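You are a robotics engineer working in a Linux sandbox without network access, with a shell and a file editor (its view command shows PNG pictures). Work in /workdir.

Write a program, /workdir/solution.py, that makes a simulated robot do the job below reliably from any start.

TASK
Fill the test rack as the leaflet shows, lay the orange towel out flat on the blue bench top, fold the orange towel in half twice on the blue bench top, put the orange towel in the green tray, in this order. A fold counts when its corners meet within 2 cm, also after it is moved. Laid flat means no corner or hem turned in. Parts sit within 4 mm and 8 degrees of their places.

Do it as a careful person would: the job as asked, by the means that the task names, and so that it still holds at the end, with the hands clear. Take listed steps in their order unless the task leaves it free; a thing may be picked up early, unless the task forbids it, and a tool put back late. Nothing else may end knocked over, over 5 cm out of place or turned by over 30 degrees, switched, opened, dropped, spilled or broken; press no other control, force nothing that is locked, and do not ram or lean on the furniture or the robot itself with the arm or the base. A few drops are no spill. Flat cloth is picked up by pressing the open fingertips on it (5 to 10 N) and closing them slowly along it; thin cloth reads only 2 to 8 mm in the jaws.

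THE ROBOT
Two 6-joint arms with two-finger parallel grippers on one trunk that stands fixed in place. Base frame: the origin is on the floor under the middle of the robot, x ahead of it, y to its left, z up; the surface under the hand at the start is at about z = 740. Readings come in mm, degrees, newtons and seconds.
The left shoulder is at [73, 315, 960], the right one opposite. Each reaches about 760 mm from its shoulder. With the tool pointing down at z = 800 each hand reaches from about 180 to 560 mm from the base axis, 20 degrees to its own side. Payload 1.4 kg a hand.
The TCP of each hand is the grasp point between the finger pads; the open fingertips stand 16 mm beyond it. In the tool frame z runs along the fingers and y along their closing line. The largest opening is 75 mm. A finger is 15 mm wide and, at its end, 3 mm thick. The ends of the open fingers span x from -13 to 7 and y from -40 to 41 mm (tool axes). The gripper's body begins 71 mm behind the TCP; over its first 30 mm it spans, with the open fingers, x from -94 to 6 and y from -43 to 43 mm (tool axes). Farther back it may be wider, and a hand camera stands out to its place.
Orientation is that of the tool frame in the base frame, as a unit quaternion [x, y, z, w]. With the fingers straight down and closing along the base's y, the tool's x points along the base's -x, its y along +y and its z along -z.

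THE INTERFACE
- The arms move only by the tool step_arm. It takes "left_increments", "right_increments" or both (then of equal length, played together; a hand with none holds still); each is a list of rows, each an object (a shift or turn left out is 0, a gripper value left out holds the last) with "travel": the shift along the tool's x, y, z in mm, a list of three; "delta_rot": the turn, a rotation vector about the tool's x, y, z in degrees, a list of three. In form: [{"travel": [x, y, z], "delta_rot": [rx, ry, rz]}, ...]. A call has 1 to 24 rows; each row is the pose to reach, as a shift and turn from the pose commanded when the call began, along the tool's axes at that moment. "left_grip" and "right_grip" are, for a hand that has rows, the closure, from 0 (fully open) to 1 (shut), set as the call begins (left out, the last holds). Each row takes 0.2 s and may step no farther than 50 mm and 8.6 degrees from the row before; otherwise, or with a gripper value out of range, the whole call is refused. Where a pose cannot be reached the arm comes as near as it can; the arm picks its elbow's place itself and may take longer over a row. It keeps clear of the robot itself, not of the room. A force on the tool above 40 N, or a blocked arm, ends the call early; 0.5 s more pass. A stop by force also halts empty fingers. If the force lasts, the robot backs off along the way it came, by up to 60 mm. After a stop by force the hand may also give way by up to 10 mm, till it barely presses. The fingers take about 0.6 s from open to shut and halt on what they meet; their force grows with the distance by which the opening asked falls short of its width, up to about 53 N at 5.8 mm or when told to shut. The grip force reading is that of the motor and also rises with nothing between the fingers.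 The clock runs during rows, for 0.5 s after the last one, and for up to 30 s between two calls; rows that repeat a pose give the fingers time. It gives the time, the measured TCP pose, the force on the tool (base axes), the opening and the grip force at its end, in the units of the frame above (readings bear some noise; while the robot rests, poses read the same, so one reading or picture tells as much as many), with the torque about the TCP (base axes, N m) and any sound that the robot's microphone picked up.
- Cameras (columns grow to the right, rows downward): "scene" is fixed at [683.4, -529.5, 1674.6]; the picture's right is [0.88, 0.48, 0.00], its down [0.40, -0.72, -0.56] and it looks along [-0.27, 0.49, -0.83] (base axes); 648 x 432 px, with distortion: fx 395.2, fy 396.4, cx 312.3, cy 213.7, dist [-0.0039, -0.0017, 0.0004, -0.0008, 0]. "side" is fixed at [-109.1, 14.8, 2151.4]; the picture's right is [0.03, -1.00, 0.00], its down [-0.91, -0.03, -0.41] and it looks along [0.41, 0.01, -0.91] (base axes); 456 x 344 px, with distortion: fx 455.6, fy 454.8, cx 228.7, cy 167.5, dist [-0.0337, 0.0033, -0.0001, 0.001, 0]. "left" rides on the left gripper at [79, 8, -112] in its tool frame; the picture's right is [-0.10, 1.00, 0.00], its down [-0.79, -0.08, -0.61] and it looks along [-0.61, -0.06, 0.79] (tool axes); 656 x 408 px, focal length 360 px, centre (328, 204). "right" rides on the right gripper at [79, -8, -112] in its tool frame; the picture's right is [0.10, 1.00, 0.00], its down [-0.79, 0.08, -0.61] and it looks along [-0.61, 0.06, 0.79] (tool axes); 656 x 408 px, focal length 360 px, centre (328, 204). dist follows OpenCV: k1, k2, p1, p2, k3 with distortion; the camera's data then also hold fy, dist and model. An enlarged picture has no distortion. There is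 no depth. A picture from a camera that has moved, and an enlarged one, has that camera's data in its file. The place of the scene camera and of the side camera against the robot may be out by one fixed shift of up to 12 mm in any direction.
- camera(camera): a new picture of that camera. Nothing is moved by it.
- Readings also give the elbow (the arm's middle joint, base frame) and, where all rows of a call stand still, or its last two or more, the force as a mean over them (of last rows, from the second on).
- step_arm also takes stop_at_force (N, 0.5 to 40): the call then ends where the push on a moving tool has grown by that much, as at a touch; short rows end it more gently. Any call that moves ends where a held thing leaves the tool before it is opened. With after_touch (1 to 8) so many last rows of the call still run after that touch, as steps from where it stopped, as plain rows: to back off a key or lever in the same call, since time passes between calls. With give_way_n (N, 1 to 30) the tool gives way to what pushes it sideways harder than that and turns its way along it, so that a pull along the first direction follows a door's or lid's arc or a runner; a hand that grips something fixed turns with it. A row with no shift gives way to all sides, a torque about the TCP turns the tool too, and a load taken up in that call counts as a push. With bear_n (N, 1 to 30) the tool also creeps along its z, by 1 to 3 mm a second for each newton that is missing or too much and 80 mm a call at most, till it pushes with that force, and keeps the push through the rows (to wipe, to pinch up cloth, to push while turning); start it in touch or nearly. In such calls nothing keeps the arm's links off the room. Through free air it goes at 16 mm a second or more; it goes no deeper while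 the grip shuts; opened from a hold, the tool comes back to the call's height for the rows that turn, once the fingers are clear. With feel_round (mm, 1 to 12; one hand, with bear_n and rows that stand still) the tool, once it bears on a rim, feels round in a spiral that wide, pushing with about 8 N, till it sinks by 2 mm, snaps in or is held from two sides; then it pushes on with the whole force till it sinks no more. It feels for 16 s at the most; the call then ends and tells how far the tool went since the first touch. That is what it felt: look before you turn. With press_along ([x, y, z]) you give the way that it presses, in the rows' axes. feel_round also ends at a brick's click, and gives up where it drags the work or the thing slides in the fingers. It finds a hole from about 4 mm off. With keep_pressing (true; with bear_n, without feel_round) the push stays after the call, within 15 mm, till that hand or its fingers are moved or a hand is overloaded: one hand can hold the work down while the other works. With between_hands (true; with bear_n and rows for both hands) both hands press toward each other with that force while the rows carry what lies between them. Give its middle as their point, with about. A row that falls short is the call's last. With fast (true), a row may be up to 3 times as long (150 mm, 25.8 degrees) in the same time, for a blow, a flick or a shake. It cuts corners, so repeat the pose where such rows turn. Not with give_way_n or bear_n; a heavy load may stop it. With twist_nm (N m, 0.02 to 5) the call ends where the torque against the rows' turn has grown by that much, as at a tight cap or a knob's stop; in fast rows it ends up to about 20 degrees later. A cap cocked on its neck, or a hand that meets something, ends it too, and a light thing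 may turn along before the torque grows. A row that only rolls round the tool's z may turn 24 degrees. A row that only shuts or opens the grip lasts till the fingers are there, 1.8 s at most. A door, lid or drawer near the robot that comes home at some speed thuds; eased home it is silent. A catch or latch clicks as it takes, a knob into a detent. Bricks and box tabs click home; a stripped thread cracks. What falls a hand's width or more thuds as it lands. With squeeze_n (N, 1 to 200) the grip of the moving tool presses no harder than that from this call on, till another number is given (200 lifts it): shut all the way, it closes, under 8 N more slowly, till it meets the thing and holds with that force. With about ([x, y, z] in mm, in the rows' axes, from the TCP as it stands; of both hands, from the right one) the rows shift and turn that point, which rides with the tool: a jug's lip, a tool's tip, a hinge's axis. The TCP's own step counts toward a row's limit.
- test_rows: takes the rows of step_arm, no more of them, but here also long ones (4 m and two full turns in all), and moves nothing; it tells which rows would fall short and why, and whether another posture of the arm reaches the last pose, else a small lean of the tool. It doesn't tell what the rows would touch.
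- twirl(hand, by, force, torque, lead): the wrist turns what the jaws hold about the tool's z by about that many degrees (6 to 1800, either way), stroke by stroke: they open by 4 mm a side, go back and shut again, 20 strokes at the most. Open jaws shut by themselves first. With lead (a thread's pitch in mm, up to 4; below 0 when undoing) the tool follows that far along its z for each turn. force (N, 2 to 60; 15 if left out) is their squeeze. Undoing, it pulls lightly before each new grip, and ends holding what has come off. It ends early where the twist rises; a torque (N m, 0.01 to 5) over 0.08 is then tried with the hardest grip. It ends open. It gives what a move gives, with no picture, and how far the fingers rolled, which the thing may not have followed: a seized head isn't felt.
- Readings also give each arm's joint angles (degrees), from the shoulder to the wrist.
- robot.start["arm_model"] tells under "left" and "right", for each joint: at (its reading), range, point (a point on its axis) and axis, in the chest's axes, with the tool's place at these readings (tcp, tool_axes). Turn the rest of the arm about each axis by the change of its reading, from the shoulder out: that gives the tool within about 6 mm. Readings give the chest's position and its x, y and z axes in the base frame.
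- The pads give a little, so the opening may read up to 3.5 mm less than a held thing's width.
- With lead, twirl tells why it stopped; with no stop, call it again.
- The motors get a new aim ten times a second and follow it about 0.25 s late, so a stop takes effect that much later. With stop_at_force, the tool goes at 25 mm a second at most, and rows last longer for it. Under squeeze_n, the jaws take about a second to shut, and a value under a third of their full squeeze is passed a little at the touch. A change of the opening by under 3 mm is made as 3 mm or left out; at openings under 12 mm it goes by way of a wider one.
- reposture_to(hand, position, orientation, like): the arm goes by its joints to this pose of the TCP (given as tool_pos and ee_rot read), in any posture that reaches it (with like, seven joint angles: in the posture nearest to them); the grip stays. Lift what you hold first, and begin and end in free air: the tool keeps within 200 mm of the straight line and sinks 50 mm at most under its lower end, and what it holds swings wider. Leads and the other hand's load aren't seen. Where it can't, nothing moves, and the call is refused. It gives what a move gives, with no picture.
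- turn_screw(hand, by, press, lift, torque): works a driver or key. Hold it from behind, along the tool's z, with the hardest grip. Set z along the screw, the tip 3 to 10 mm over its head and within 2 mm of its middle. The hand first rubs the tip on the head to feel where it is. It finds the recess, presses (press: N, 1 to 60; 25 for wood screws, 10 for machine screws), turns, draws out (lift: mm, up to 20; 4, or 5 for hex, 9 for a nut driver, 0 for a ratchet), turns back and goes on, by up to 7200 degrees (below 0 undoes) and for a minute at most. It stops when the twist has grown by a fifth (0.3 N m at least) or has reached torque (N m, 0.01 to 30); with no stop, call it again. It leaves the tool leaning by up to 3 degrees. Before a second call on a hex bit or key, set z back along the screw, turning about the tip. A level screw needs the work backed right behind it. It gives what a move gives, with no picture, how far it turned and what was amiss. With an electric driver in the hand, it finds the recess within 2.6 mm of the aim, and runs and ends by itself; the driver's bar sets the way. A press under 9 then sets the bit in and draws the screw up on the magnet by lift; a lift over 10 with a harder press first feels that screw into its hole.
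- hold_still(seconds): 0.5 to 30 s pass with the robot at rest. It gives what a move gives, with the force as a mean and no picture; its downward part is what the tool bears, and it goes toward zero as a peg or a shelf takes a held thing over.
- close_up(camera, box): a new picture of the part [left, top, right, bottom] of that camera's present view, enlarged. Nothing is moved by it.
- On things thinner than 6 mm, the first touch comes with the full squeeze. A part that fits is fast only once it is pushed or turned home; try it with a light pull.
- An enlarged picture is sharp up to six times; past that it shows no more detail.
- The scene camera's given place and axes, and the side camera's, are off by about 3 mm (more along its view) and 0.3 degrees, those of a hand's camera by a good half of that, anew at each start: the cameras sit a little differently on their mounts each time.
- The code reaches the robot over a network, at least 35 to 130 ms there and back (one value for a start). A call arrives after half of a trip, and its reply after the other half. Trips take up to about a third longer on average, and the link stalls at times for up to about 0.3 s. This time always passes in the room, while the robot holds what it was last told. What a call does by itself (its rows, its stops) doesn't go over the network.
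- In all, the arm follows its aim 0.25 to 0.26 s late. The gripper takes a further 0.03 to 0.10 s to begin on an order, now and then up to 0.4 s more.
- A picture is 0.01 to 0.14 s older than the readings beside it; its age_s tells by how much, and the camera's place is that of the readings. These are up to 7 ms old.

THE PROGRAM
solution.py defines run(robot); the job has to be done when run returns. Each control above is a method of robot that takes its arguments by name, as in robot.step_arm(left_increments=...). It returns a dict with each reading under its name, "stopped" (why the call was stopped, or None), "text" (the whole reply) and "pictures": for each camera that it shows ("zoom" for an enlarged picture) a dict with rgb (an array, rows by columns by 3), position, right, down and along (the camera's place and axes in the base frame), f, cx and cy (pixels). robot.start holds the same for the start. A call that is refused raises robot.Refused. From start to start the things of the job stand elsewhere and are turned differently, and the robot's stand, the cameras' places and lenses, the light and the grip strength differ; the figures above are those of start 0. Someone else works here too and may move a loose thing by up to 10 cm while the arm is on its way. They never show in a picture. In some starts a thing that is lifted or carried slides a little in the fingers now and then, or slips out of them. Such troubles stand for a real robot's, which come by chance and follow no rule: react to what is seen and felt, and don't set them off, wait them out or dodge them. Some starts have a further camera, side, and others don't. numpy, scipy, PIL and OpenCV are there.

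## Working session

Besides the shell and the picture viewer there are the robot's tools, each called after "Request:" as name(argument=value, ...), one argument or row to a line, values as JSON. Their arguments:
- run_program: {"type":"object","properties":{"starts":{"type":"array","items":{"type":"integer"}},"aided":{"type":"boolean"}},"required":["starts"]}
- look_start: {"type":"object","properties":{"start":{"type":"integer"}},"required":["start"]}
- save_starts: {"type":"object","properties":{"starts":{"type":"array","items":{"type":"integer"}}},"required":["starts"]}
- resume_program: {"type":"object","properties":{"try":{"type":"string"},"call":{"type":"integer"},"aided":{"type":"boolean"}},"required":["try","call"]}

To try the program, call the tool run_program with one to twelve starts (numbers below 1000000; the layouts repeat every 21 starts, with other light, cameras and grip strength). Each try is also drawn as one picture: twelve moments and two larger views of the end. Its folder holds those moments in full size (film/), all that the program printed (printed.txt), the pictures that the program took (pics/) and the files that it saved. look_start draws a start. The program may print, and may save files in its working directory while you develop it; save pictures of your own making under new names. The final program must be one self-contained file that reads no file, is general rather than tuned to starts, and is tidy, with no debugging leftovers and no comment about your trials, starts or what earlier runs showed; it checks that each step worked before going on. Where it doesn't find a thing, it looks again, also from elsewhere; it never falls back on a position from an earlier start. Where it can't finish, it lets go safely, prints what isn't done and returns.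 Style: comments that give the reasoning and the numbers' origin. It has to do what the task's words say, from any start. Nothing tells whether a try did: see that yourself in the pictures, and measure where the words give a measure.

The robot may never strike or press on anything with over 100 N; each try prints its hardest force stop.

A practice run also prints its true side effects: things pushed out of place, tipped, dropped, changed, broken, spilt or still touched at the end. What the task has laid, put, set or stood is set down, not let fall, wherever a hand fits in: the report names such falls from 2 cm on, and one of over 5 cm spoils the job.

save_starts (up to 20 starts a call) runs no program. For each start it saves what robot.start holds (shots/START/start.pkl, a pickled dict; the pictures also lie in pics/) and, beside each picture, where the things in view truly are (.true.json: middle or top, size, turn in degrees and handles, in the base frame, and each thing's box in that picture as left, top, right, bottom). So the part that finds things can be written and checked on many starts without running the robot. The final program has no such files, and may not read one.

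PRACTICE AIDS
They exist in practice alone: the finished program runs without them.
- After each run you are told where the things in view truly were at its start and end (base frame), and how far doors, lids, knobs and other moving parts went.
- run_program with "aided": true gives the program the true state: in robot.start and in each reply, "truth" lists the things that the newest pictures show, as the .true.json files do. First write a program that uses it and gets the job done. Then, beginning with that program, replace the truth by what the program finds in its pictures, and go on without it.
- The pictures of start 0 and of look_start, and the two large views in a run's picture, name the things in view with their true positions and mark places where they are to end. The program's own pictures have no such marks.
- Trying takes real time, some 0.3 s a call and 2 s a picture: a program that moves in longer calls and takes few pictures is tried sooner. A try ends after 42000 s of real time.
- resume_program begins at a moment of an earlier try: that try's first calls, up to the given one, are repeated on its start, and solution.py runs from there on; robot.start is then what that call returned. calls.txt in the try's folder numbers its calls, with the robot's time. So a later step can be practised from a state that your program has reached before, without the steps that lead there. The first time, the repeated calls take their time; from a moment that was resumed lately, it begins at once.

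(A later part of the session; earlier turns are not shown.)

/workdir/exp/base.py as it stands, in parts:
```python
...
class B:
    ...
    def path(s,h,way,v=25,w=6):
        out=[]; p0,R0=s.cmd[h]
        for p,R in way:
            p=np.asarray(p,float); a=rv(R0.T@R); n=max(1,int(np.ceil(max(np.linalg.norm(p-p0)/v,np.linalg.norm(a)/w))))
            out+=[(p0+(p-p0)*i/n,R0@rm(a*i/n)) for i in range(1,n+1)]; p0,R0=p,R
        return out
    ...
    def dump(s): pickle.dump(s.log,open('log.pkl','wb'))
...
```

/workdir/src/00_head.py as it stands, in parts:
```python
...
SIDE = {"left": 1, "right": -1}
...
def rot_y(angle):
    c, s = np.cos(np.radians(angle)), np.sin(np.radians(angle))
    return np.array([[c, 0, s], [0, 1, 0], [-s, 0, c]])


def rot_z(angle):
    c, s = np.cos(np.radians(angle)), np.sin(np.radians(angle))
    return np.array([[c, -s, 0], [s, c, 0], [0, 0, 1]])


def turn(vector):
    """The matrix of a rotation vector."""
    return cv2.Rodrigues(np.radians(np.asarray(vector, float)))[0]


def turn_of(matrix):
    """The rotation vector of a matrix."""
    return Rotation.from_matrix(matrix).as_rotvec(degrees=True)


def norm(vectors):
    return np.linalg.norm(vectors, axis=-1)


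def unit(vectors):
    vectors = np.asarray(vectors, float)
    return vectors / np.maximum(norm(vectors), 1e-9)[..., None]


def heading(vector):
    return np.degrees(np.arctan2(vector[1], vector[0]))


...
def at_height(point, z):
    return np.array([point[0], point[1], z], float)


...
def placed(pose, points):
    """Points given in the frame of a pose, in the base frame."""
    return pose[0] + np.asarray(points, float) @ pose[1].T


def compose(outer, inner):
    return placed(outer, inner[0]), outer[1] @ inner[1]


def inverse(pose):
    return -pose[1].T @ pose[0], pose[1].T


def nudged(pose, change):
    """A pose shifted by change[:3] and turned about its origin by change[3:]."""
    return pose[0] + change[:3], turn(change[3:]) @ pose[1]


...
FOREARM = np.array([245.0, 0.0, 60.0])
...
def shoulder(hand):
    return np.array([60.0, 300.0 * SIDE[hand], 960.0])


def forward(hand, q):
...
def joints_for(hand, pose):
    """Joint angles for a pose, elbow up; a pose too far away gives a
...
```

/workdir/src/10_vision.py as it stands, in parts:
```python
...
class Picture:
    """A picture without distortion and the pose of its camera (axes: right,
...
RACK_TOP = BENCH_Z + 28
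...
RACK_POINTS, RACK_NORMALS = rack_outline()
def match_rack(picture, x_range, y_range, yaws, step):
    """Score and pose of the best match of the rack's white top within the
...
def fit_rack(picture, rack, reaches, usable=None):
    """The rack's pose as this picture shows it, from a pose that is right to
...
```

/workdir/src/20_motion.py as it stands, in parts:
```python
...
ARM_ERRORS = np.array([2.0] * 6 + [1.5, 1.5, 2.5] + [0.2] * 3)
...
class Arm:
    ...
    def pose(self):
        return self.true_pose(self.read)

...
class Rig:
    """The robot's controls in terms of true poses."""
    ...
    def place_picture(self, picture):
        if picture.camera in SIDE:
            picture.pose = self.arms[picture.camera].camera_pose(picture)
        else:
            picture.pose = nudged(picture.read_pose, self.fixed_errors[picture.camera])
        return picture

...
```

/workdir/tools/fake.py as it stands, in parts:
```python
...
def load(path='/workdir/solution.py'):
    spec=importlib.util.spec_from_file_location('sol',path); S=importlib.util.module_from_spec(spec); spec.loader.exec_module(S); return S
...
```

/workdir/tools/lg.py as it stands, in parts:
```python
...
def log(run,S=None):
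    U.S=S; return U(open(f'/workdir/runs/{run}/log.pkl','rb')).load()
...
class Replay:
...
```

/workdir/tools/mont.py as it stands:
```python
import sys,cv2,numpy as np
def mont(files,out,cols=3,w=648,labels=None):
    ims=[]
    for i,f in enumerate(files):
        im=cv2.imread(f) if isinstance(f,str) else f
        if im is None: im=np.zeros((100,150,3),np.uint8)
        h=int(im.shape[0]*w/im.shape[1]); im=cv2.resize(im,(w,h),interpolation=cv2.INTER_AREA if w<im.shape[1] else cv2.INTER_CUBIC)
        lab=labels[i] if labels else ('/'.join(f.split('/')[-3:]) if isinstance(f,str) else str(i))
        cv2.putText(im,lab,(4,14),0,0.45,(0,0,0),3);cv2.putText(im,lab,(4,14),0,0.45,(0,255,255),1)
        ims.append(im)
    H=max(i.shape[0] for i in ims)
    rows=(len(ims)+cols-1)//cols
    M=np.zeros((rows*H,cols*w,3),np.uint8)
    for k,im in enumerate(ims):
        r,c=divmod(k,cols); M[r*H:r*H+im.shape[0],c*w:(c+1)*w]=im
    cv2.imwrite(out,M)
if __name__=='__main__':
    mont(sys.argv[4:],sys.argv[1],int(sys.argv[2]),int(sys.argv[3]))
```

View /workdir/v/m.png

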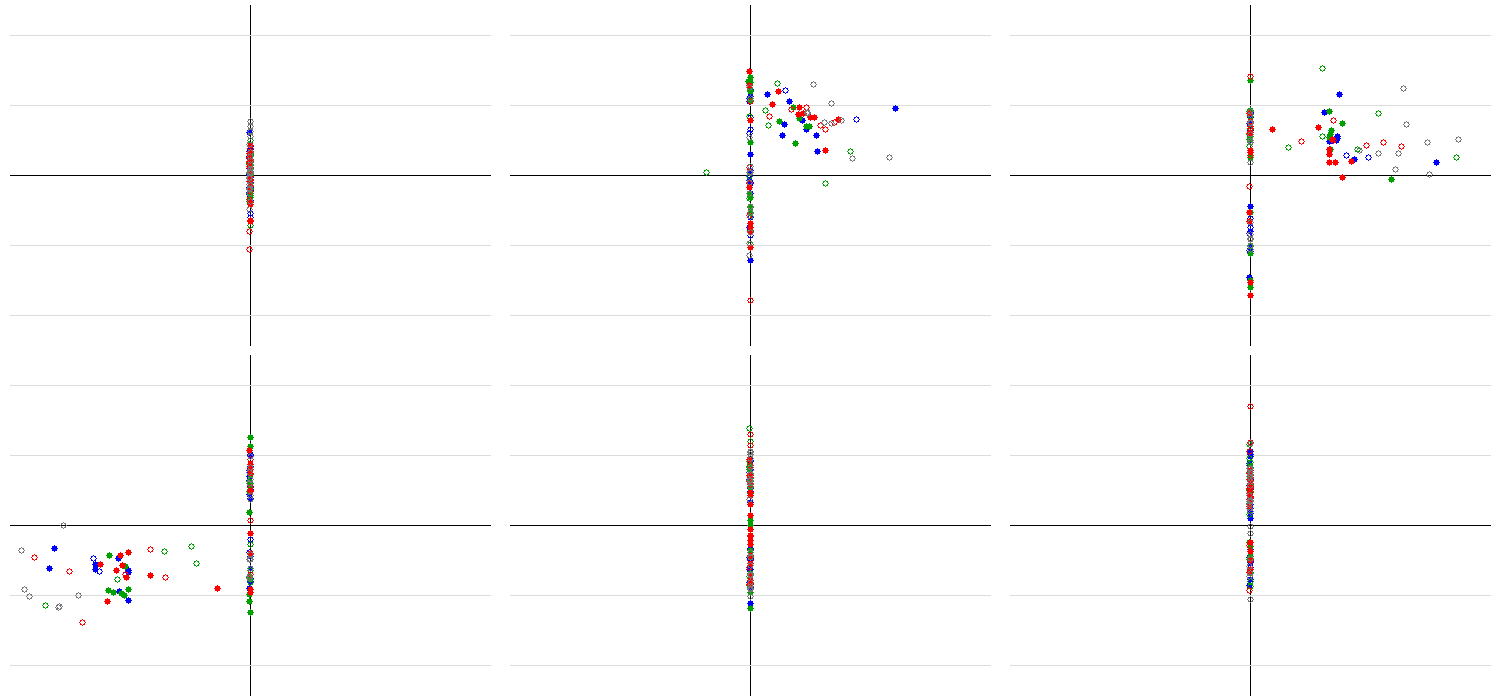

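```bash
cd /workdir; cat > tools/lm.py <<'E'
# lm.py run out cols w regex [first last]: montage of logged pictures, tagged by the note that follows
import sys,re; sys.path.insert(0,'/workdir/tools')
from lg import *
from mont import mont
def pics(L):
    n=-1; out=[]
    for i,l in enumerate(L):
        if 'reply' in l: n+=1
        if l.get('call') in('camera','close_up') and 'reply' in l:
            nx=L[i+1] if i+1<len(L) else {}
            out.append(dict(n=n,cam=l['args']['camera'],tag=nx.get('note',''),note=nx,data=list(l['reply']['pictures'].values())[0],truth=l['reply'].get('truth')))
    return out
if __name__=='__main__':
    P=[]
    for run in sys.argv[1].split(','):
        lo,hi=(int(sys.argv[6]),int(sys.argv[7])) if len(sys.argv)>6 else (0,10**6)
        P+=[dict(p,run=run[4:]) for p in pics(log(run,load())) if re.search(sys.argv[5],p['tag']+':'+p['cam']) and lo<=p['n']<=hi]
    mont([p['data']['rgb'][:,:,::-1].copy() for p in P],sys.argv[2],int(sys.argv[3]),int(sys.argv[4]),[f"{p['run']} {p['n']} {p['tag']}:{p['cam']}" for p in P])
E
python3 tools/lm.py 006_start17 v/m.png 6 320 'rack|items|survey'
```

```text
(no output)
```

View /workdir/v/m.png

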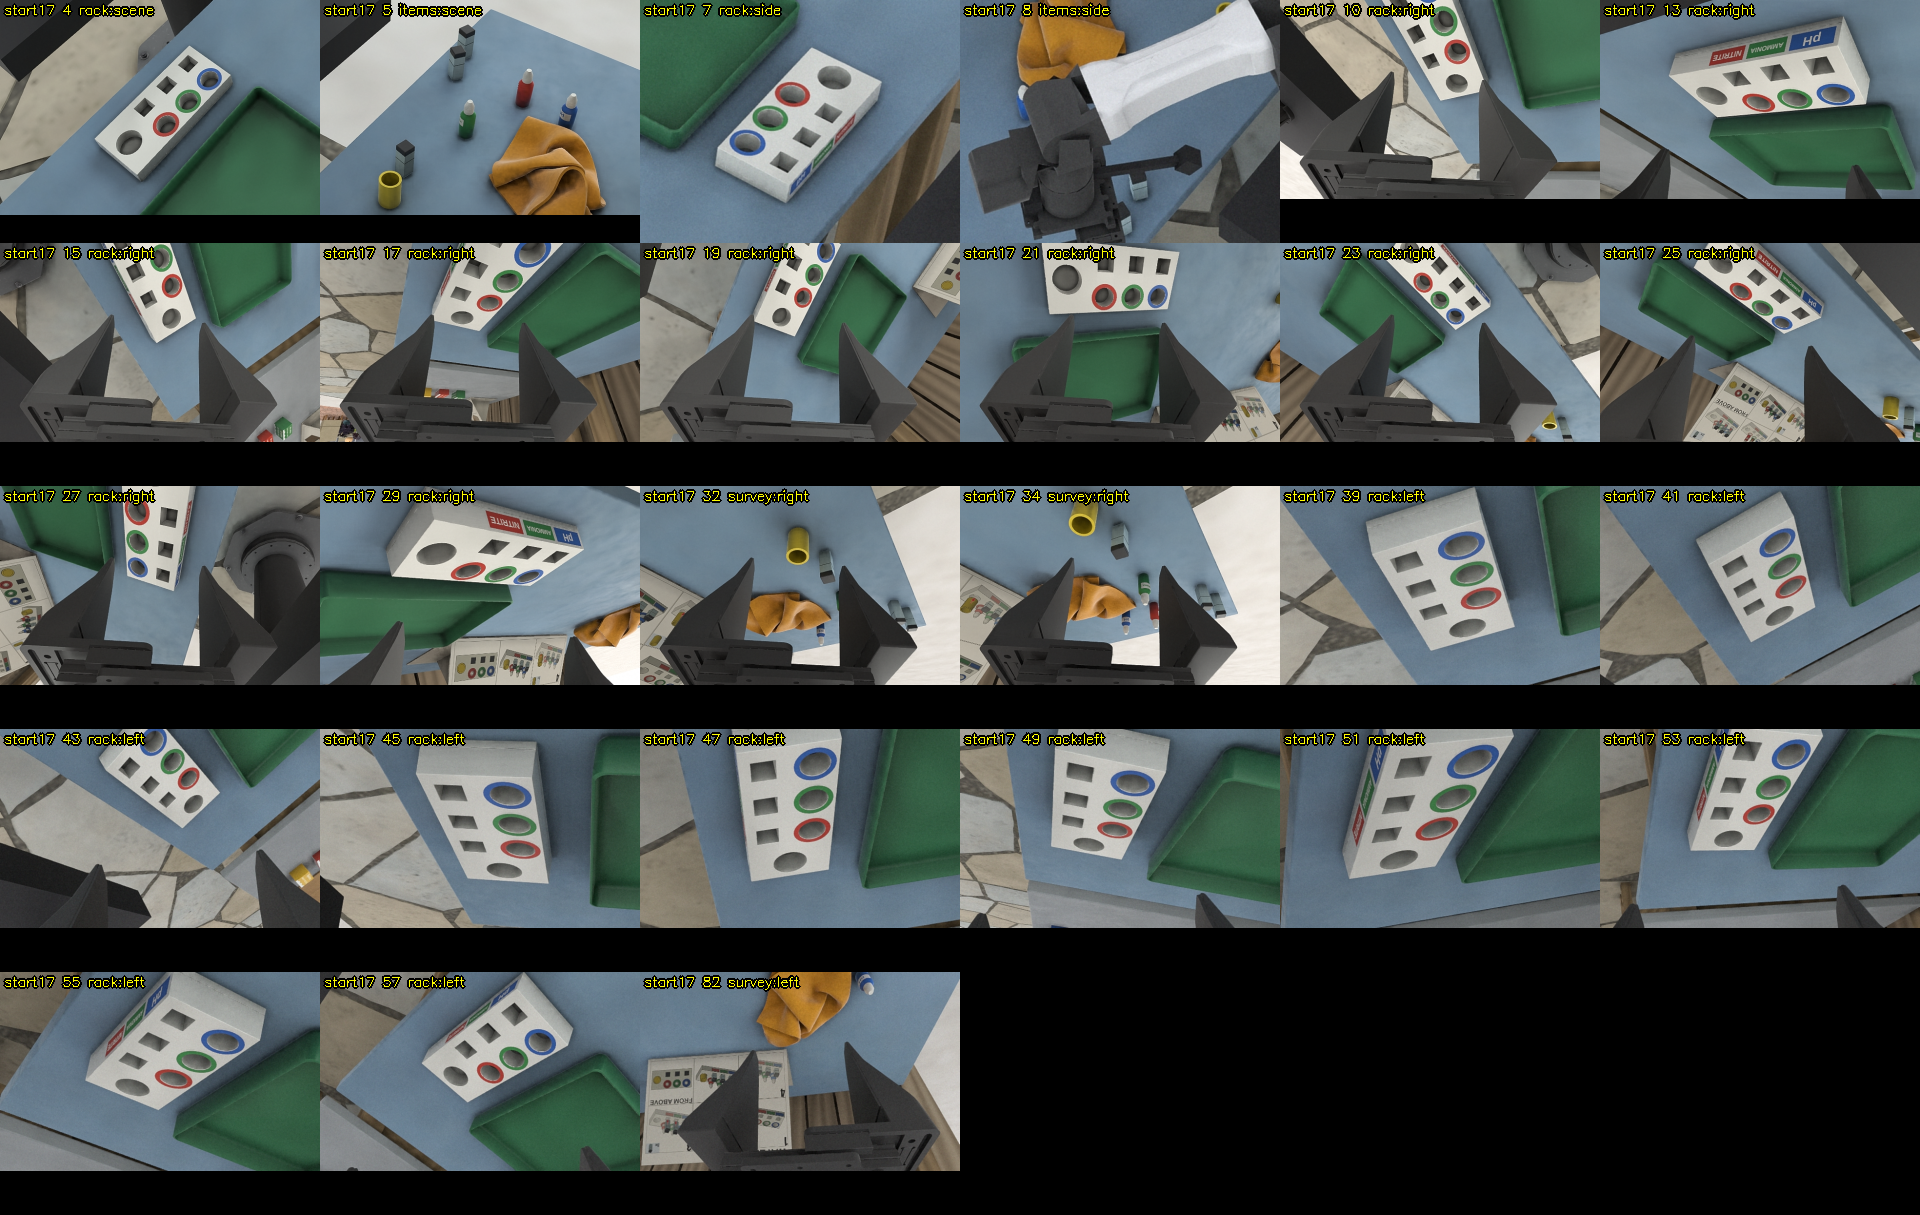

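```bash
cd /workdir; python3 tools/lm.py 006_start17,006_start2 v/m.png 5 390 'near'; python3 tools/lm.py 006_start13 v/m2.png 4 480 'hover|items'
```

```text
(no output)
```

View /workdir/v/m.png

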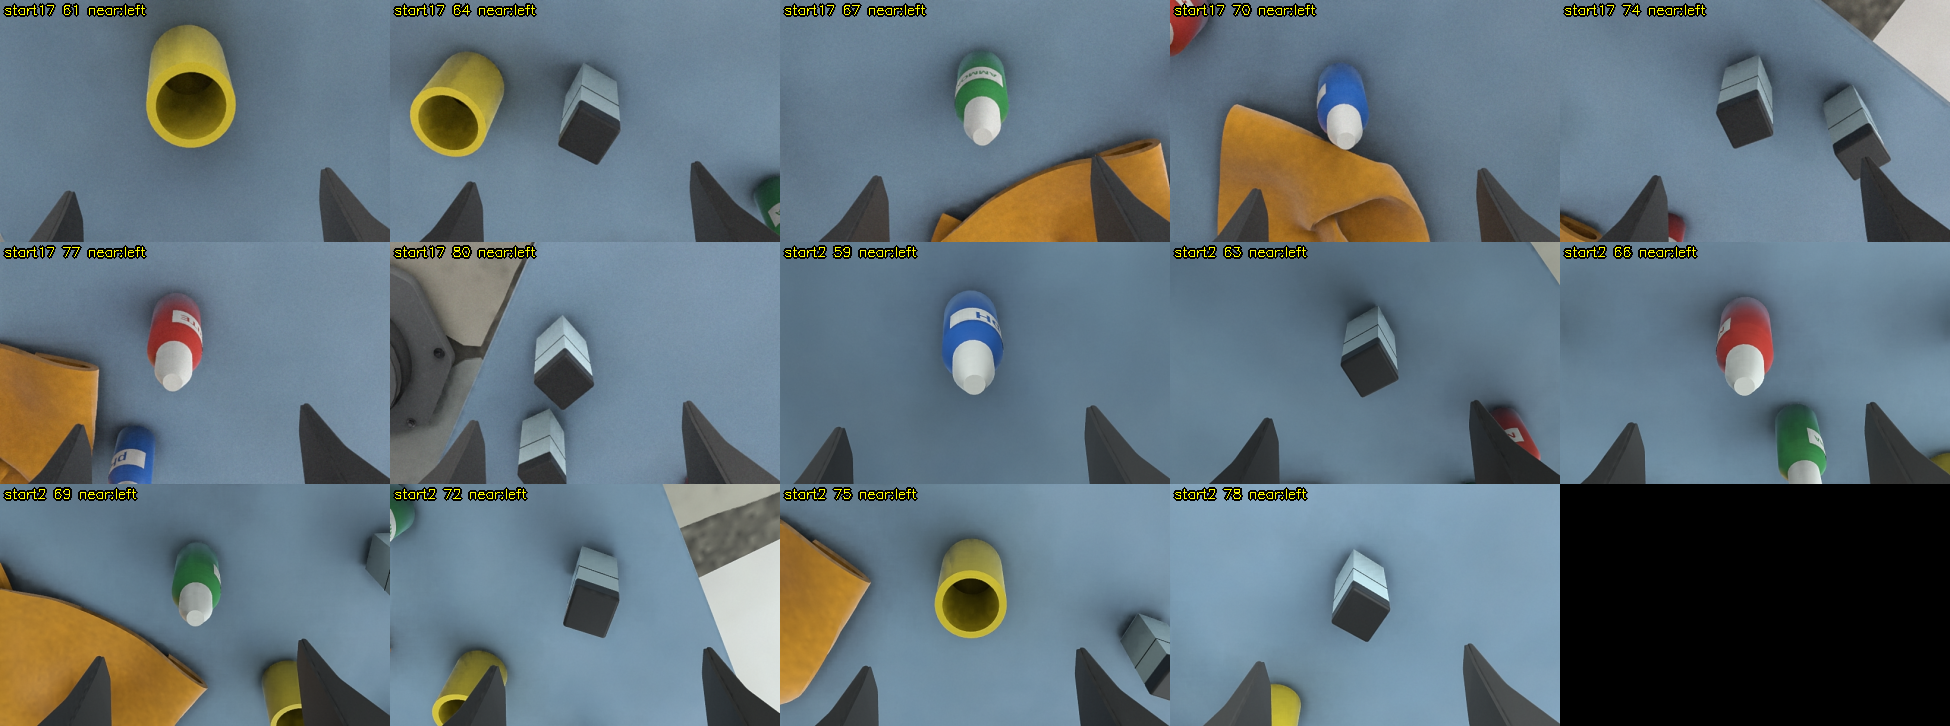

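View /workdir/v/m2.png

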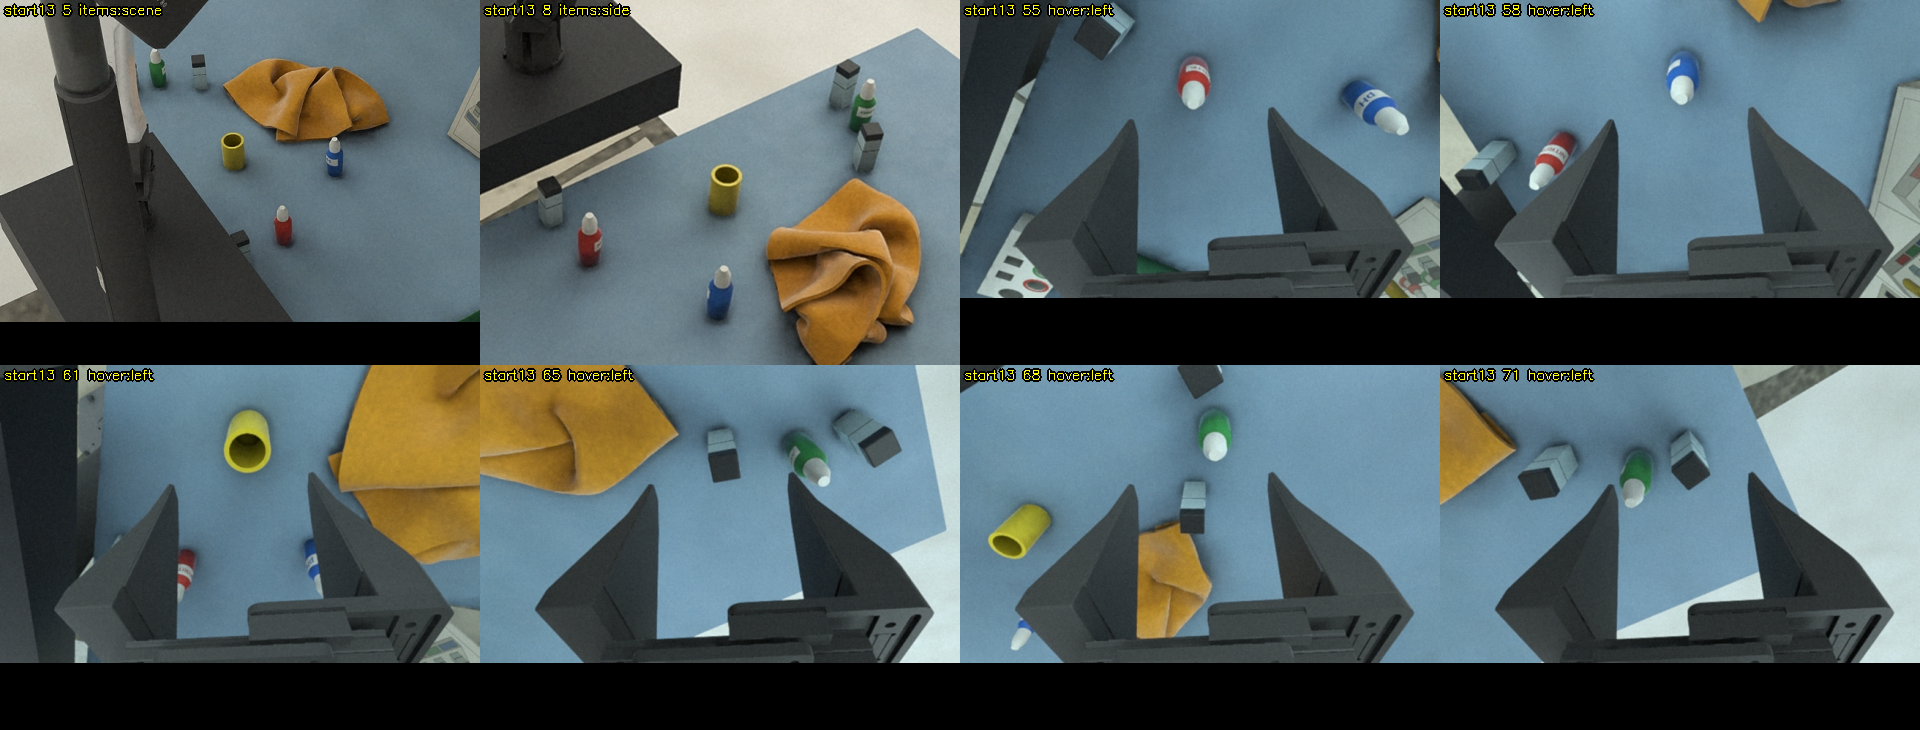

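```bash
cd /workdir; cat > tools/a3.py <<'E'
import sys; sys.path.insert(0,'tools')
from lg import *
from lm import pics
import time
S=load(); globals().update({k:v for k,v in vars(S).items() if not k.startswith('__') and k not in('LOG',)})
def sight(picture,rack):
    for reach,yaws,step in ((170,(-6,0,6),4),(55,(-6,-3,0,3,6),2.5)):
        score,found=match_rack(picture,rack[0][0]+np.array([-reach,reach]),rack[0][1]+np.array([-reach,reach]),heading(rack[1][:,0])+np.array(yaws),step)
        a,b=unit([found[0]-picture.pose[0],rack[0]-picture.pose[0]])
        picture.pose=nudged(picture.pose,np.r_[0,0,0,np.degrees(np.cross(a,b))])
    fit,good=fit_rack(picture,(rack[0],found[1]),(7,4,2,1.2))
    return score,fit,good
out={}
for s in (13,17,2,1,5,8,24,30):
    L=log(f'006_start{s}'); rig=Rig(Replay(L)); T=L[0]['reply']['truth']
    rack=(at_height([t for t in T if t['name']=='test rack'][0]['centre'],RACK_TOP),np.eye(3))
    V=[];t0=time.time()
    for p in pics(L):
        if p['tag']!='rack': continue
        pic=rig.place_picture(Picture(p['cam'],p['data'])); sc,fit,good=sight(pic,rack)
        rel=compose(inverse(pic.pose),fit); true=compose(rack,inverse(rel))
        V.append(dict(cam=p['cam'],n=p['n'],read=pic.read_pose,true=true,good=good,f=pic.focal[0],score=sc))
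    print(s,f'{time.time()-t0:.1f}s',' '.join(f"{v['cam'][:2]}{v['score']:.2f}/{v['good'].sum()}/{norm(v['true'][0]-v['read'][0]):.0f}/{norm(turn_of(v['true'][1]@v['read'][1].T)):.1f}" for v in V))
    out[s]=(V,rack,{h:a.mount for h,a in rig.arms.items()})
pickle.dump(out,open('v/cal.pkl','wb')); print(len(RACK_POINTS))
E
python3 tools/a3.py
```

```text
13 1.5s sc0.63/231/18/0.1 si0.91/300/8/0.2 ri0.56/212/20/5.2 ri0.71/217/10/3.7 ri0.83/268/12/4.5 ri0.84/276/20/4.9 ri0.74/286/17/4.1 ri0.77/261/11/4.7 ri0.87/287/19/5.1 ri0.86/281/15/5.1 ri0.61/262/15/4.5 ri0.79/289/13/5.0 le0.77/268/7/3.3 le0.30/165/40/3.2 le0.87/292/7/3.1 le0.87/288/8/3.4 le0.86/294/9/3.4 le0.81/297/9/3.3 le0.86/279/7/4.2 le0.87/279/8/4.1 le0.73/254/11/4.4 le0.60/231/11/4.1
17 1.5s sc0.95/303/8/0.4 si0.85/274/14/0.6 ri0.74/229/10/2.4 ri0.77/288/7/2.7 ri0.77/217/8/2.3 ri0.76/228/7/2.4 ri0.81/222/6/2.2 ri0.91/276/4/2.6 ri0.82/240/8/2.6 ri0.86/271/6/2.4 ri0.64/219/9/2.6 ri0.83/289/4/2.1 le0.76/297/7/5.9 le0.73/290/9/6.0 le0.80/279/12/5.3 le0.72/297/7/6.1 le0.79/287/7/5.2 le0.79/294/4/5.6 le0.71/296/6/4.5 le0.81/283/5/4.2 le0.71/296/3/5.6 le0.82/280/4/4.9
2 1.5s sc0.91/303/9/0.3 si0.38/84/36/1.1 ri0.82/265/5/3.7 ri0.81/257/10/3.9 ri0.72/210/6/3.7 ri0.77/240/3/3.4 ri0.87/277/9/3.1 ri0.57/227/13/3.5 ri0.72/244/9/3.4 ri0.61/230/6/2.5 ri0.85/285/2/2.8 ri0.84/299/3/3.1 le0.87/293/4/0.7 le0.91/299/4/0.6 le0.88/297/4/0.6 le0.86/295/3/0.3 le0.85/284/4/0.6 le0.80/258/5/0.9 le0.72/236/5/0.4 le0.87/295/2/0.5 le0.91/294/3/0.9 le0.88/268/4/0.5
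1 0.4s sc0.86/281/20/0.4 si0.92/300/12/0.1 ri0.82/245/8/4.5 ri0.72/282/15/4.7 ri0.73/256/4/4.5 ri0.86/266/14/4.1
5 0.5s sc0.92/301/7/0.3 si0.91/289/17/0.5 ri0.84/262/6/5.1 ri0.72/269/8/6.2 ri0.69/195/10/4.3 ri0.74/208/11/4.3 ri0.71/217/6/5.6
8 0.5s sc0.86/300/9/0.9 si0.29/28/254/13.5 ri0.66/197/7/1.6 ri0.76/288/10/2.4 ri0.72/199/5/2.0 ri0.89/260/5/2.1 ri0.78/239/4/1.8 ri0.92/288/2/1.3
24 0.4s sc0.90/304/7/0.3 si0.93/262/11/0.7 ri0.85/263/7/2.0 ri0.80/236/8/2.5 ri0.70/211/11/2.5 ri0.90/279/5/2.5
30 0.6s sc0.86/282/14/0.5 si0.94/304/15/0.3 ri0.79/210/10/2.8 ri0.70/203/7/3.1 ri0.82/288/8/1.8 ri0.85/246/9/3.3 ri0.78/250/2/2.1 ri0.90/286/5/2.9
304
```

```bash
cd /workdir; cat > tools/a4.py <<'E'
import sys; sys.path.insert(0,'tools')
from lg import *
S=load(); globals().update({k:v for k,v in vars(S).items() if not k.startswith('__') and k not in('LOG',)})
np.set_printoptions(precision=2)
D=pickle.load(open('v/cal.pkl','rb'))
def torques(h,q):
    # gravity moments (per kg, in m) of a mass in the hand and the forearm
    axes=rot_z(q[0]); p1=shoulder(h)+20*axes[:,0]; a1=axes[:,1]
    axes=axes@rot_y(q[1]); p2=p1+264*axes[:,2]
    axes=axes@rot_y(q[2]-90); p3=p2+axes@FOREARM
    axes=axes@rot_y(q[3]-90); p4=p3-74*axes[:,2]; a4=axes[:,0]
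    p,R=forward(h,q); m=p+R@[-35,0,-100]; g=np.array([0,0,-1e-3])
    M=[(m,1.0),(p3,.6),(p2,.8)]
    t=lambda o,a,n: sum(w*np.cross(c-o,g)@a for c,w in M[:n])
    return np.array([0,t(p1,a1,3),t(p2,a1,2),t(p3,a1,1),t(p4,a4,1),0])
A=[]
for s,(V,rack,mounts) in D.items():
    for h in SIDE:
        W=[v for v in V if v['cam']==h and v['score']>.5]
        if len(W)<4: continue
        for v in W:
            v['q']=joints_for(h,compose(v['read'],inverse(mounts[h]))); v['tau']=torques(h,v['q'])
            v['P']=placed(rack,RACK_POINTS[v['good']][::12])
        A.append((s,h,W,mounts[h]))
def pr(pose,P): l=(P-pose[0])@pose[1]; return l[:,:2]/l[:,2:]
def res(x,flex,h,W,mount,raw=False):
    out=[]
    for v in W:
        cam=compose(forward(h,v['q']+x[:6]+flex*v['tau']),nudged(mount,x[6:12]))
        if raw: out.append(np.r_[cam[0]-v['true'][0],turn_of(cam[1]@v['true'][1].T),norm((pr(cam,v['P'])-pr(v['true'],v['P'])).mean(0))*57.3])
        else: out.append(np.r_[(cam[0]-v['true'][0])/1.0,(pr(cam,v['P'])-pr(v['true'],v['P'])).mean(0)*57.3/.15,turn_of(cam[1]@v['true'][1].T)/.2])
    return np.array(out) if raw else np.concatenate(out+[x/ARM_ERRORS])
for name,fl in (('none',0),('shared',1),('own',2)):
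    n=len(A)
    def F(z):
        f=z[12*n:].reshape(-1,6)
        return np.concatenate([res(z[12*i:12*i+12],0 if fl==0 else f[0]+(f[i+1] if fl==2 else 0),*A[i][1:]) for i in range(n)]+[z[12*n:]/10])
    z=least_squares(F,np.zeros(12*n+[0,6,6+6*n][fl]),max_nfev=6).x; f=z[12*n:].reshape(-1,6)
    print(name,'flex',f[0] if fl else '', 'cost',(F(z)**2).sum().round())
    for i in range(n):
        r=res(z[12*i:12*i+12],0 if fl==0 else f[0]+(f[i+1] if fl==2 else 0),*A[i][1:],raw=True)
        if fl!=0 or len(A[i][2])>7: print(' ',A[i][0],A[i][1][0],np.sqrt((r**2).mean(0)),z[12*i:12*i+9] if fl==1 else (f[0]+f[i+1] if fl==2 else ''))
print(np.array([v['tau'] for a in A for v in a[2]]).std(0),np.array([v['tau'] for a in A for v in a[2]]).mean(0))
E
time python3 tools/a4.py
```

```text
none flex  cost 4595.0
  13 l [2.   2.31 2.63 0.33 0.39 0.19 0.45] 
  13 r [5.67 5.03 7.66 0.56 0.69 0.39 1.14] 
  17 l [2.35 1.69 2.5  0.29 0.23 0.15 0.39] 
  17 r [1.42 0.71 0.68 0.18 0.22 0.15 0.34] 
  2 l [1.48 1.14 1.93 0.15 0.25 0.19 0.29] 
  2 r [4.16 1.25 3.7  0.24 0.39 0.18 0.51] 
shared flex [-0.    0.36  1.75  3.24 -3.73  0.  ] cost 4323.0
  13 l [2.16 2.17 2.82 0.33 0.37 0.21 0.39] [ 0.12  1.03 -1.94  2.26  2.72 -1.94  0.51  1.35  2.54]
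  13 r [5.8  4.92 7.64 0.58 0.65 0.4  1.03] [-2.08  2.95 -5.13  6.15 -1.34  2.22  0.05 -0.88 11.92]
  17 l [2.23 1.81 2.29 0.23 0.22 0.16 0.36] [-0.84 -0.49 -0.61 -2.56 -0.23 -2.29  1.93 -4.11 -3.1 ]
  17 r [1.08 0.68 0.73 0.17 0.2  0.16 0.27] [-0.57 -0.16 -0.64 -0.25  0.71 -1.92  2.08  1.31 -1.56]
  2 l [1.35 1.26 1.75 0.13 0.24 0.2  0.31] [-0.22 -0.36  0.01 -1.27  0.05  0.59  1.52 -0.59 -2.5 ]
  2 r [3.89 1.39 3.77 0.25 0.41 0.17 0.59] [-0.16 -1.48  1.96 -3.88  1.73 -0.81 -1.61  0.32 -5.23]
  1 r [4.66 4.21 2.98 0.12 0.11 0.19 0.66] [-0.82  1.71 -2.84  4.28  1.28  0.28 -1.92  4.94  5.18]
  5 r [2.69 1.98 2.76 0.25 0.39 0.2  0.44] [-0.98 -0.9   1.01 -2.9   0.89 -3.   -0.94 -1.81 -3.89]
  8 r [2.74 2.24 3.34 0.45 0.17 0.15 0.64] [-0.28  0.83 -2.15  1.83 -0.33 -0.28  1.36  0.06  3.87]
  24 r [2.72 2.38 3.31 0.22 0.22 0.14 0.53] [ 0.23  0.72 -2.2   2.52 -0.65 -1.42  0.42  1.99  2.93]
  30 r [2.06 1.75 1.29 0.28 0.25 0.17 0.3 ] [ 0.22 -1.16  0.65 -1.71  0.36  1.83  1.78  0.85 -3.41]
own flex [ 0.    0.11  1.77  2.65 -3.47  0.  ] cost 3549.0
  13 l [1.6  1.99 2.07 0.4  0.25 0.18 0.28] [ 0.   -1.07  1.74  2.17 -3.83  0.  ]
  13 r [5.39 5.68 5.89 0.76 0.56 0.41 0.92] [ 0.   -2.66  2.36  0.4  -7.38  0.  ]
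  17 l [1.94 1.9  1.66 0.27 0.24 0.15 0.29] [ 0.    1.57  2.31  3.55 -2.79  0.  ]
  17 r [1.14 0.67 0.67 0.16 0.21 0.16 0.26] [ 0.    0.08  1.16  3.1  -3.28  0.  ]
  2 l [1.17 1.24 1.4  0.18 0.24 0.19 0.25] [ 0.    1.04  1.79  3.04 -2.3   0.  ]
  2 r [3.01 1.76 2.55 0.3  0.44 0.17 0.43] [ 0.    2.48  1.89  4.87 -1.47  0.  ]
  1 r [4.57 4.36 2.48 0.29 0.27 0.2  0.51] [ 0.   -1.64  1.27  3.05 -5.18  0.  ]
  5 r [2.25 2.14 1.87 0.33 0.37 0.21 0.36] [ 0.    1.78  1.68  3.75 -2.42  0.  ]
  8 r [2.47 2.36 2.39 0.35 0.34 0.15 0.57] [ 0.   -0.86  2.31  2.57 -5.62  0.  ]
  24 r [2.72 2.48 2.8  0.28 0.31 0.14 0.49] [ 0.   -0.17  2.72  2.52 -4.47  0.  ]
  30 r [1.96 1.84 1.2  0.31 0.26 0.17 0.25] [ 0.    0.81  2.05  2.8  -2.87  0.  ]
[0.   0.26 0.05 0.04 0.02 0.  ] [0.   0.4  0.4  0.02 0.   0.  ]
real	0m28.901s
user	0m30.459s
sys	0m0.090s
```

```bash
cd /workdir; cat > tools/a5.py <<'E'
import sys; sys.path.insert(0,'tools')
from lg import *
S=load(); globals().update({k:v for k,v in vars(S).items() if not k.startswith('__') and k not in('LOG',)})
D=pickle.load(open('v/cal.pkl','rb'))
for s,h in((13,'right'),(17,'left'),(1,'right')):
    V,rack,M=D[s]; print(s,h,M[h][0])
    for v in V:
        if v['cam']!=h or v['score']<.5: continue
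        a=compose(v['read'],inverse(M[h])); b=compose(v['true'],inverse(M[h])); e=compose(inverse(a),b)
        print(v['n'],joints_for(h,a).round(),'tool:',e[0],turn_of(e[1]),'base:',b[0]-a[0],'dq',joints_for(h,b)-joints_for(h,a))
E
python3 tools/a5.py
```

```text
13 right [  78.6   -6.9 -113. ]
10 [  46.  -24.  127.   66.   -4. -107.] tool: [-18.5  -3.2  10.7] [ 4.3 -2.9 -0.7] base: [  7.9 -16.9 -10.9] dq [-3.9  3.4 -0.6  1.9 -1.2  4.2]
12 [ 12.  20. 101.  80.  18. -92.] tool: [-5.1  0.2 -4.8] [ 3.6 -0.8  0.6] base: [ 2.4 -6.   2.8] dq [-0.8  3.4 -4.3  4.9 -1.   1.3]
14 [  4. -31. 139.  62.  23. -59.] tool: [-5.2 -2.7  7.1] [3.9 1.8 1.4] base: [ 1.9 -2.4 -8.7] dq [-0.5  5.4 -1.   0.5 -0.4  0.9]
16 [ 60.   2. 108.  74. -13. -18.] tool: [  2.1 -23.3   5.1] [ 2.9  3.7 -1.2] base: [ 14.4 -19.1   0.4] dq [-3.6  2.  -0.9  2.5 -2.   3.8]
18 [21. 26. 93. 78. 16.  3.] tool: [-0.3 -9.6 -7.6] [0.5 4.  0.8] base: [ 6.1 -9.7  4.2] dq [-1.4  4.1 -5.2  5.6 -1.2  1.7]
20 [ 17.   3. 127.  49.  25.  28.] tool: [ 3.1 -6.7 -1.7] [-1.4  4.2  1.6] base: [ 2.6 -7.  -1.7] dq [-1.1  4.8 -4.   4.6 -0.8  1.6]
22 [ 64. -29. 121.  76. -13.  55.] tool: [23.9 -0.5  9.3] [-3.1  3.8 -1.5] base: [ 14.  -20.3  -7.2] dq [-6.6  1.1  1.3  0.8 -0.4  7. ]
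24 [ 26. -45. 140.  63.  13.  80.] tool: [13.9  3.3  9.3] [-4.8  1.4  0.7] base: [  3.9 -10.  -13.3] dq [-4.1  5.5 -0.2  0.7  0.6  4.5]
26 [ 33.  22. 101.  75.  16. 103.] tool: [13.5  5.3 -6.1] [-4.3  0.2  1.2] base: [  7.  -13.9   2.4] dq [-2.   3.8 -4.6  5.7 -1.9  1.9]
28 [-26.  -4. 130.  76.  37. 106.] tool: [-8.4 -1.4  6.6] [-4.3 -1.   2.2] base: [ 3.9 10.   0.2] dq [ 3.   4.4 -2.7  1.8  1.  -2.3]
17 left [  79.     7.  -113.2]
39 [-15.  14.  76.  80. -41. -77.] tool: [-4.5  3.4 -2.2] [-2.4 -1.   5.3] base: [ 3.  -2.2  4.8] dq [-0.1 -2.7  3.  -3.7 -0.4 -3. ]
41 [-22. -18. 114.  55. -36. -68.] tool: [-8.9  2.2 -3.8] [-2.2 -1.3  5.4] base: [-0.5 -3.8  9.1] dq [-0.8 -2.8  1.5 -2.4 -0.  -2.6]
43 [-54.  32.  55.  65. -12. -64.] tool: [-13.3   0.9   1.1] [-2.5 -1.5  4.4] base: [ -6.3 -11.    4.4] dq [-1.6 -2.9  5.  -5.4  0.5 -2.4]
45 [-28.  46.  46.  79. -45. -54.] tool: [-4.2  1.   2.7] [-1.7 -1.6  5.7] base: [ 1.1 -4.9  0.5] dq [-0.5 -4.4  7.7 -7.  -0.2 -2.7]
47 [-43.   1.  83.  66. -20. -35.] tool: [-10.1  -1.9  -2.5] [-1.4 -2.2  4.5] base: [-1.3 -7.   7.8] dq [-1.5 -1.8  1.2 -2.6  0.6 -2.2]
49 [-44.  27.  89.  33. -32. -17.] tool: [-4.9 -3.3 -0.1] [-0.7 -2.1  5.1] base: [-1.2 -4.   4.1] dq [-0.8 -2.1  3.  -3.9  0.4 -2.9]
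51 [-67.  -5. 123.  17.   3.  -7.] tool: [-8.5 -8.5 -5.1] [-0.3 -2.3  3.8] base: [-8.2 -5.7  8.5] dq [-2.5 -1.5  0.8 -1.5  1.7 -2.2]
53 [-70.  17.  89.  39.   7.   0.] tool: [-6.7 -9.4 -2.4] [-0.  -2.3  3.5] base: [-7.2 -7.8  5. ] dq [-1.8 -0.8  0.9 -2.3  1.  -2.3]
55 [-44. -26. 121.  45. -23.   3.] tool: [ -4.8 -10.4  -5.1] [ 0.2 -2.7  4.9] base: [-6.2 -4.3 10. ] dq [-2.9 -2.7  0.4 -1.5  1.8 -1.5]
57 [-55.  15.  62.  76. -14.  22.] tool: [ -1.8 -10.8  -1.1] [ 0.9 -2.3  4.2] base: [-5.  -8.1  5.6] dq [-1.9 -1.1  0.7 -2.5  1.  -1.9]
1 right [  79.7   -7.  -112.6]
10 [  13.    2.  106.   61.  -18. -105.] tool: [-3.3 -1.4  6.2] [ 4.3  0.2 -1.5] base: [-0.2 -4.8 -5.3] dq [-1.6  3.6 -3.5  3.7  1.4  1.9]
12 [ 56. -37. 141.  67. -42. -81.] tool: [-6.9 -8.1 11.5] [ 3.1  1.6 -3.1] base: [  7.9 -12.9  -4.2] dq [-7.2  1.2  0.1 -3.   2.1  9.6]
14 [ -5. -11. 149.   5.  -4. -40.] tool: [6.3 0.1 7. ] [ 2.   3.9 -0.8] base: [ 0.9  3.5 -8.6] dq [ 0.3  4.4 -3.4  3.4  0.7  0.3]
16 [-30.  25.  88.  70.  25. -35.] tool: [1.5 9.  0.7] [0.6 3.9 1.1] base: [7.5 4.6 2.6] dq [ 0.6  4.2 -5.3  4.7  1.8 -0.1]
```

```bash
cd /workdir; python3 - <<'E'
import re
s=open('tools/a4.py').read()
s=s[:s.index('def res(')]+'''
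PRI=np.r_[ARM_ERRORS,[20]*3,[1]*3,[3]*4]
def res(x,h,W,mount,raw=False):
    out=[]
    for v in W:
        cam=compose(forward(h,v['q']+x[:6]+np.r_[0,x[18:22],0]*v['tau']),nudged(mount,x[6:12]))
        T=turn(x[15:18]); cam=(shoulder(h)+T@(cam[0]-shoulder(h))+x[12:15],T@cam[1])
        if raw: out.append(np.r_[cam[0]-v['true'][0],turn_of(cam[1]@v['true'][1].T),norm((pr(cam,v['P'])-pr(v['true'],v['P'])).mean(0))*57.3])
        else: out.append(np.r_[(cam[0]-v['true'][0])/1.0,(pr(cam,v['P'])-pr(v['true'],v['P'])).mean(0)*57.3/.15,turn_of(cam[1]@v['true'][1].T)/.2])
    return np.array(out) if raw else np.concatenate(out+[x/PRI])
for name,idx in (('shift',np.r_[0:15]),('tilt',np.r_[0:12,15:18]),('both',np.r_[0:18]),('shift+flex',np.r_[0:15,18:22])):
    c=[]
    for a in A:
        def full(z): x=np.zeros(22); x[idx]=z; return x
        z=least_squares(lambda z:res(full(z),*a[1:]),np.zeros(len(idx)),max_nfev=8).x; x=full(z)
        c.append((res(x,*a[1:])**2).sum().round()); r=res(x,*a[1:],raw=True)
        if name.startswith('shift') and (len(a[2])>7 or name=='shift'): print(' ',a[0],a[1][0],np.sqrt((r**2).mean(0)),x[:6].round(1),x[6:9].round(1),x[12:15].round(1),x[18:].round(1) if 'flex' in name else '')
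    print(name,np.array(c))
'''
open('tools/a4.py','w').write(s)
E
time python3 tools/a4.py
```

```text
  13 l [1.51 0.71 0.8  0.2  0.3  0.15 0.27] [-0.7  0.2  0.   2.3  2.7 -1.2] [0.9 0.3 0.2] [ 8.7 -2.7 -1.9] 
  13 r [1.42 1.17 1.23 0.4  0.45 0.16 0.4 ] [-0.4 -0.8  0.   5.6 -1.   0.7] [ 0.1 -0.4  1.2] [22.2  2.5 -7.7] 
  17 l [1.3  0.95 0.87 0.13 0.1  0.12 0.23] [ 0.4  0.8  0.2 -3.4 -0.7 -4.1] [-0.6 -0.4 -2.7] [-15.6   0.5   4.3] 
  17 r [0.99 0.55 0.66 0.14 0.22 0.13 0.25] [-0.3 -0.2  0.9 -0.8  0.7 -2.1] [ 2.3  1.7 -4.3] [ 2.1 -1.9  0.2] 
  2 l [0.53 0.98 0.73 0.13 0.17 0.15 0.22] [ 0.2  0.6  0.1 -1.3 -0.2  0.1] [ 0.8  0.3 -0.9] [-5.8  2.4  2.2] 
  2 r [0.87 0.54 0.97 0.2  0.28 0.11 0.34] [-0.7 -0.2 -0.4 -2.2  1.7 -0.4] [-1.9 -0.2  1. ] [-9.8 -0.6 -2.6] 
  1 r [0.33 1.13 0.28 0.16 0.22 0.16 0.19] [-0.5 -0.   1.1  3.3  1.4  0.8] [-2.6  0.6 -2.2] [19.1  0.7 -0.2] 
  5 r [0.64 0.61 1.28 0.2  0.12 0.13 0.18] [-0.1 -0.4 -0.1 -1.7  0.2 -4.2] [ 0.3 -1.2 -2.5] [-7.2 -3.7 -3.3] 
  8 r [1.02 0.9  0.82 0.39 0.3  0.16 0.38] [-0.1 -0.5  0.7  1.5 -0.4 -0.5] [ 1.5 -0.1 -2.2] [10.8  0.2 -2.5] 
  24 r [0.42 0.53 0.46 0.06 0.05 0.14 0.07] [-0.1 -0.4 -1.1  3.6 -0.6 -0.9] [ 0.6 -0.3 -2.2] [ 9.4  1.8 -9.6] 
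  30 r [0.85 0.76 0.77 0.25 0.23 0.15 0.29] [-0.1 -0.6  0.2 -1.1  0.3  2.3] [ 1.8  0.8 -3.9] [-3.2  2.2 -3.2] 
shift [101. 228.  81.  76.  58. 109.  31.  37.  99.  11.  61.]
tilt [ 278. 1699.  216.  105.  102.  416.  291.  144.  251.  189.   85.]
both [ 54. 110.  63.  72.  44.  93.  22.  34.  37.   9.  48.]
  13 l [1.33 0.8  0.76 0.18 0.22 0.16 0.23] [-0.8  0.4 -1.4  2.1  2.8 -1.1] [0.9 0.4 1.6] [ 8.4 -1.3 -0.2] [ 0.   3.1  3.1 -2. ]
  13 r [1.23 1.14 0.93 0.32 0.23 0.17 0.31] [-0.1 -0.2  0.7  4.9 -1.1  0.5] [-0.1 -0.4  1.3] [21.4  0.9 -5.5] [ -0.9  -1.1   3.4 -12.5]
  17 l [1.12 0.67 0.7  0.1  0.13 0.11 0.18] [ 0.2  0.2 -1.4 -3.2 -0.6 -3.9] [-0.3 -0.6 -2.2] [-13.9   0.5   2.7] [0.6 2.8 3.8 0.4]
  17 r [0.7  0.44 0.48 0.13 0.16 0.13 0.19] [-0.3 -0.4  1.  -0.7  0.7 -2.1] [ 2.4  1.7 -2.9] [ 1.6 -2.1  1.1] [ 0.3 -0.7  5.5 -0.6]
  2 l [0.47 0.81 0.52 0.1  0.13 0.16 0.19] [ 0.2  0.4 -0.6 -1.2 -0.2  0.2] [0.9 0.3 0.4] [-5.6  2.8  2.5] [0.3 1.4 3.5 2.5]
  2 r [0.77 0.31 0.61 0.17 0.28 0.11 0.25] [-0.6 -0.6 -1.3 -2.7  1.7 -0.4] [-1.9 -0.3  1.1] [-9.3 -0.4  0.3] [ 1.4  3.7  2.5 -0.1]
shift+flex [ 83. 154.  60.  52.  45.  79.  23.  28.  64.  10.  47.]
real	0m6.617s
user	0m6.665s
sys	0m0.080s
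```

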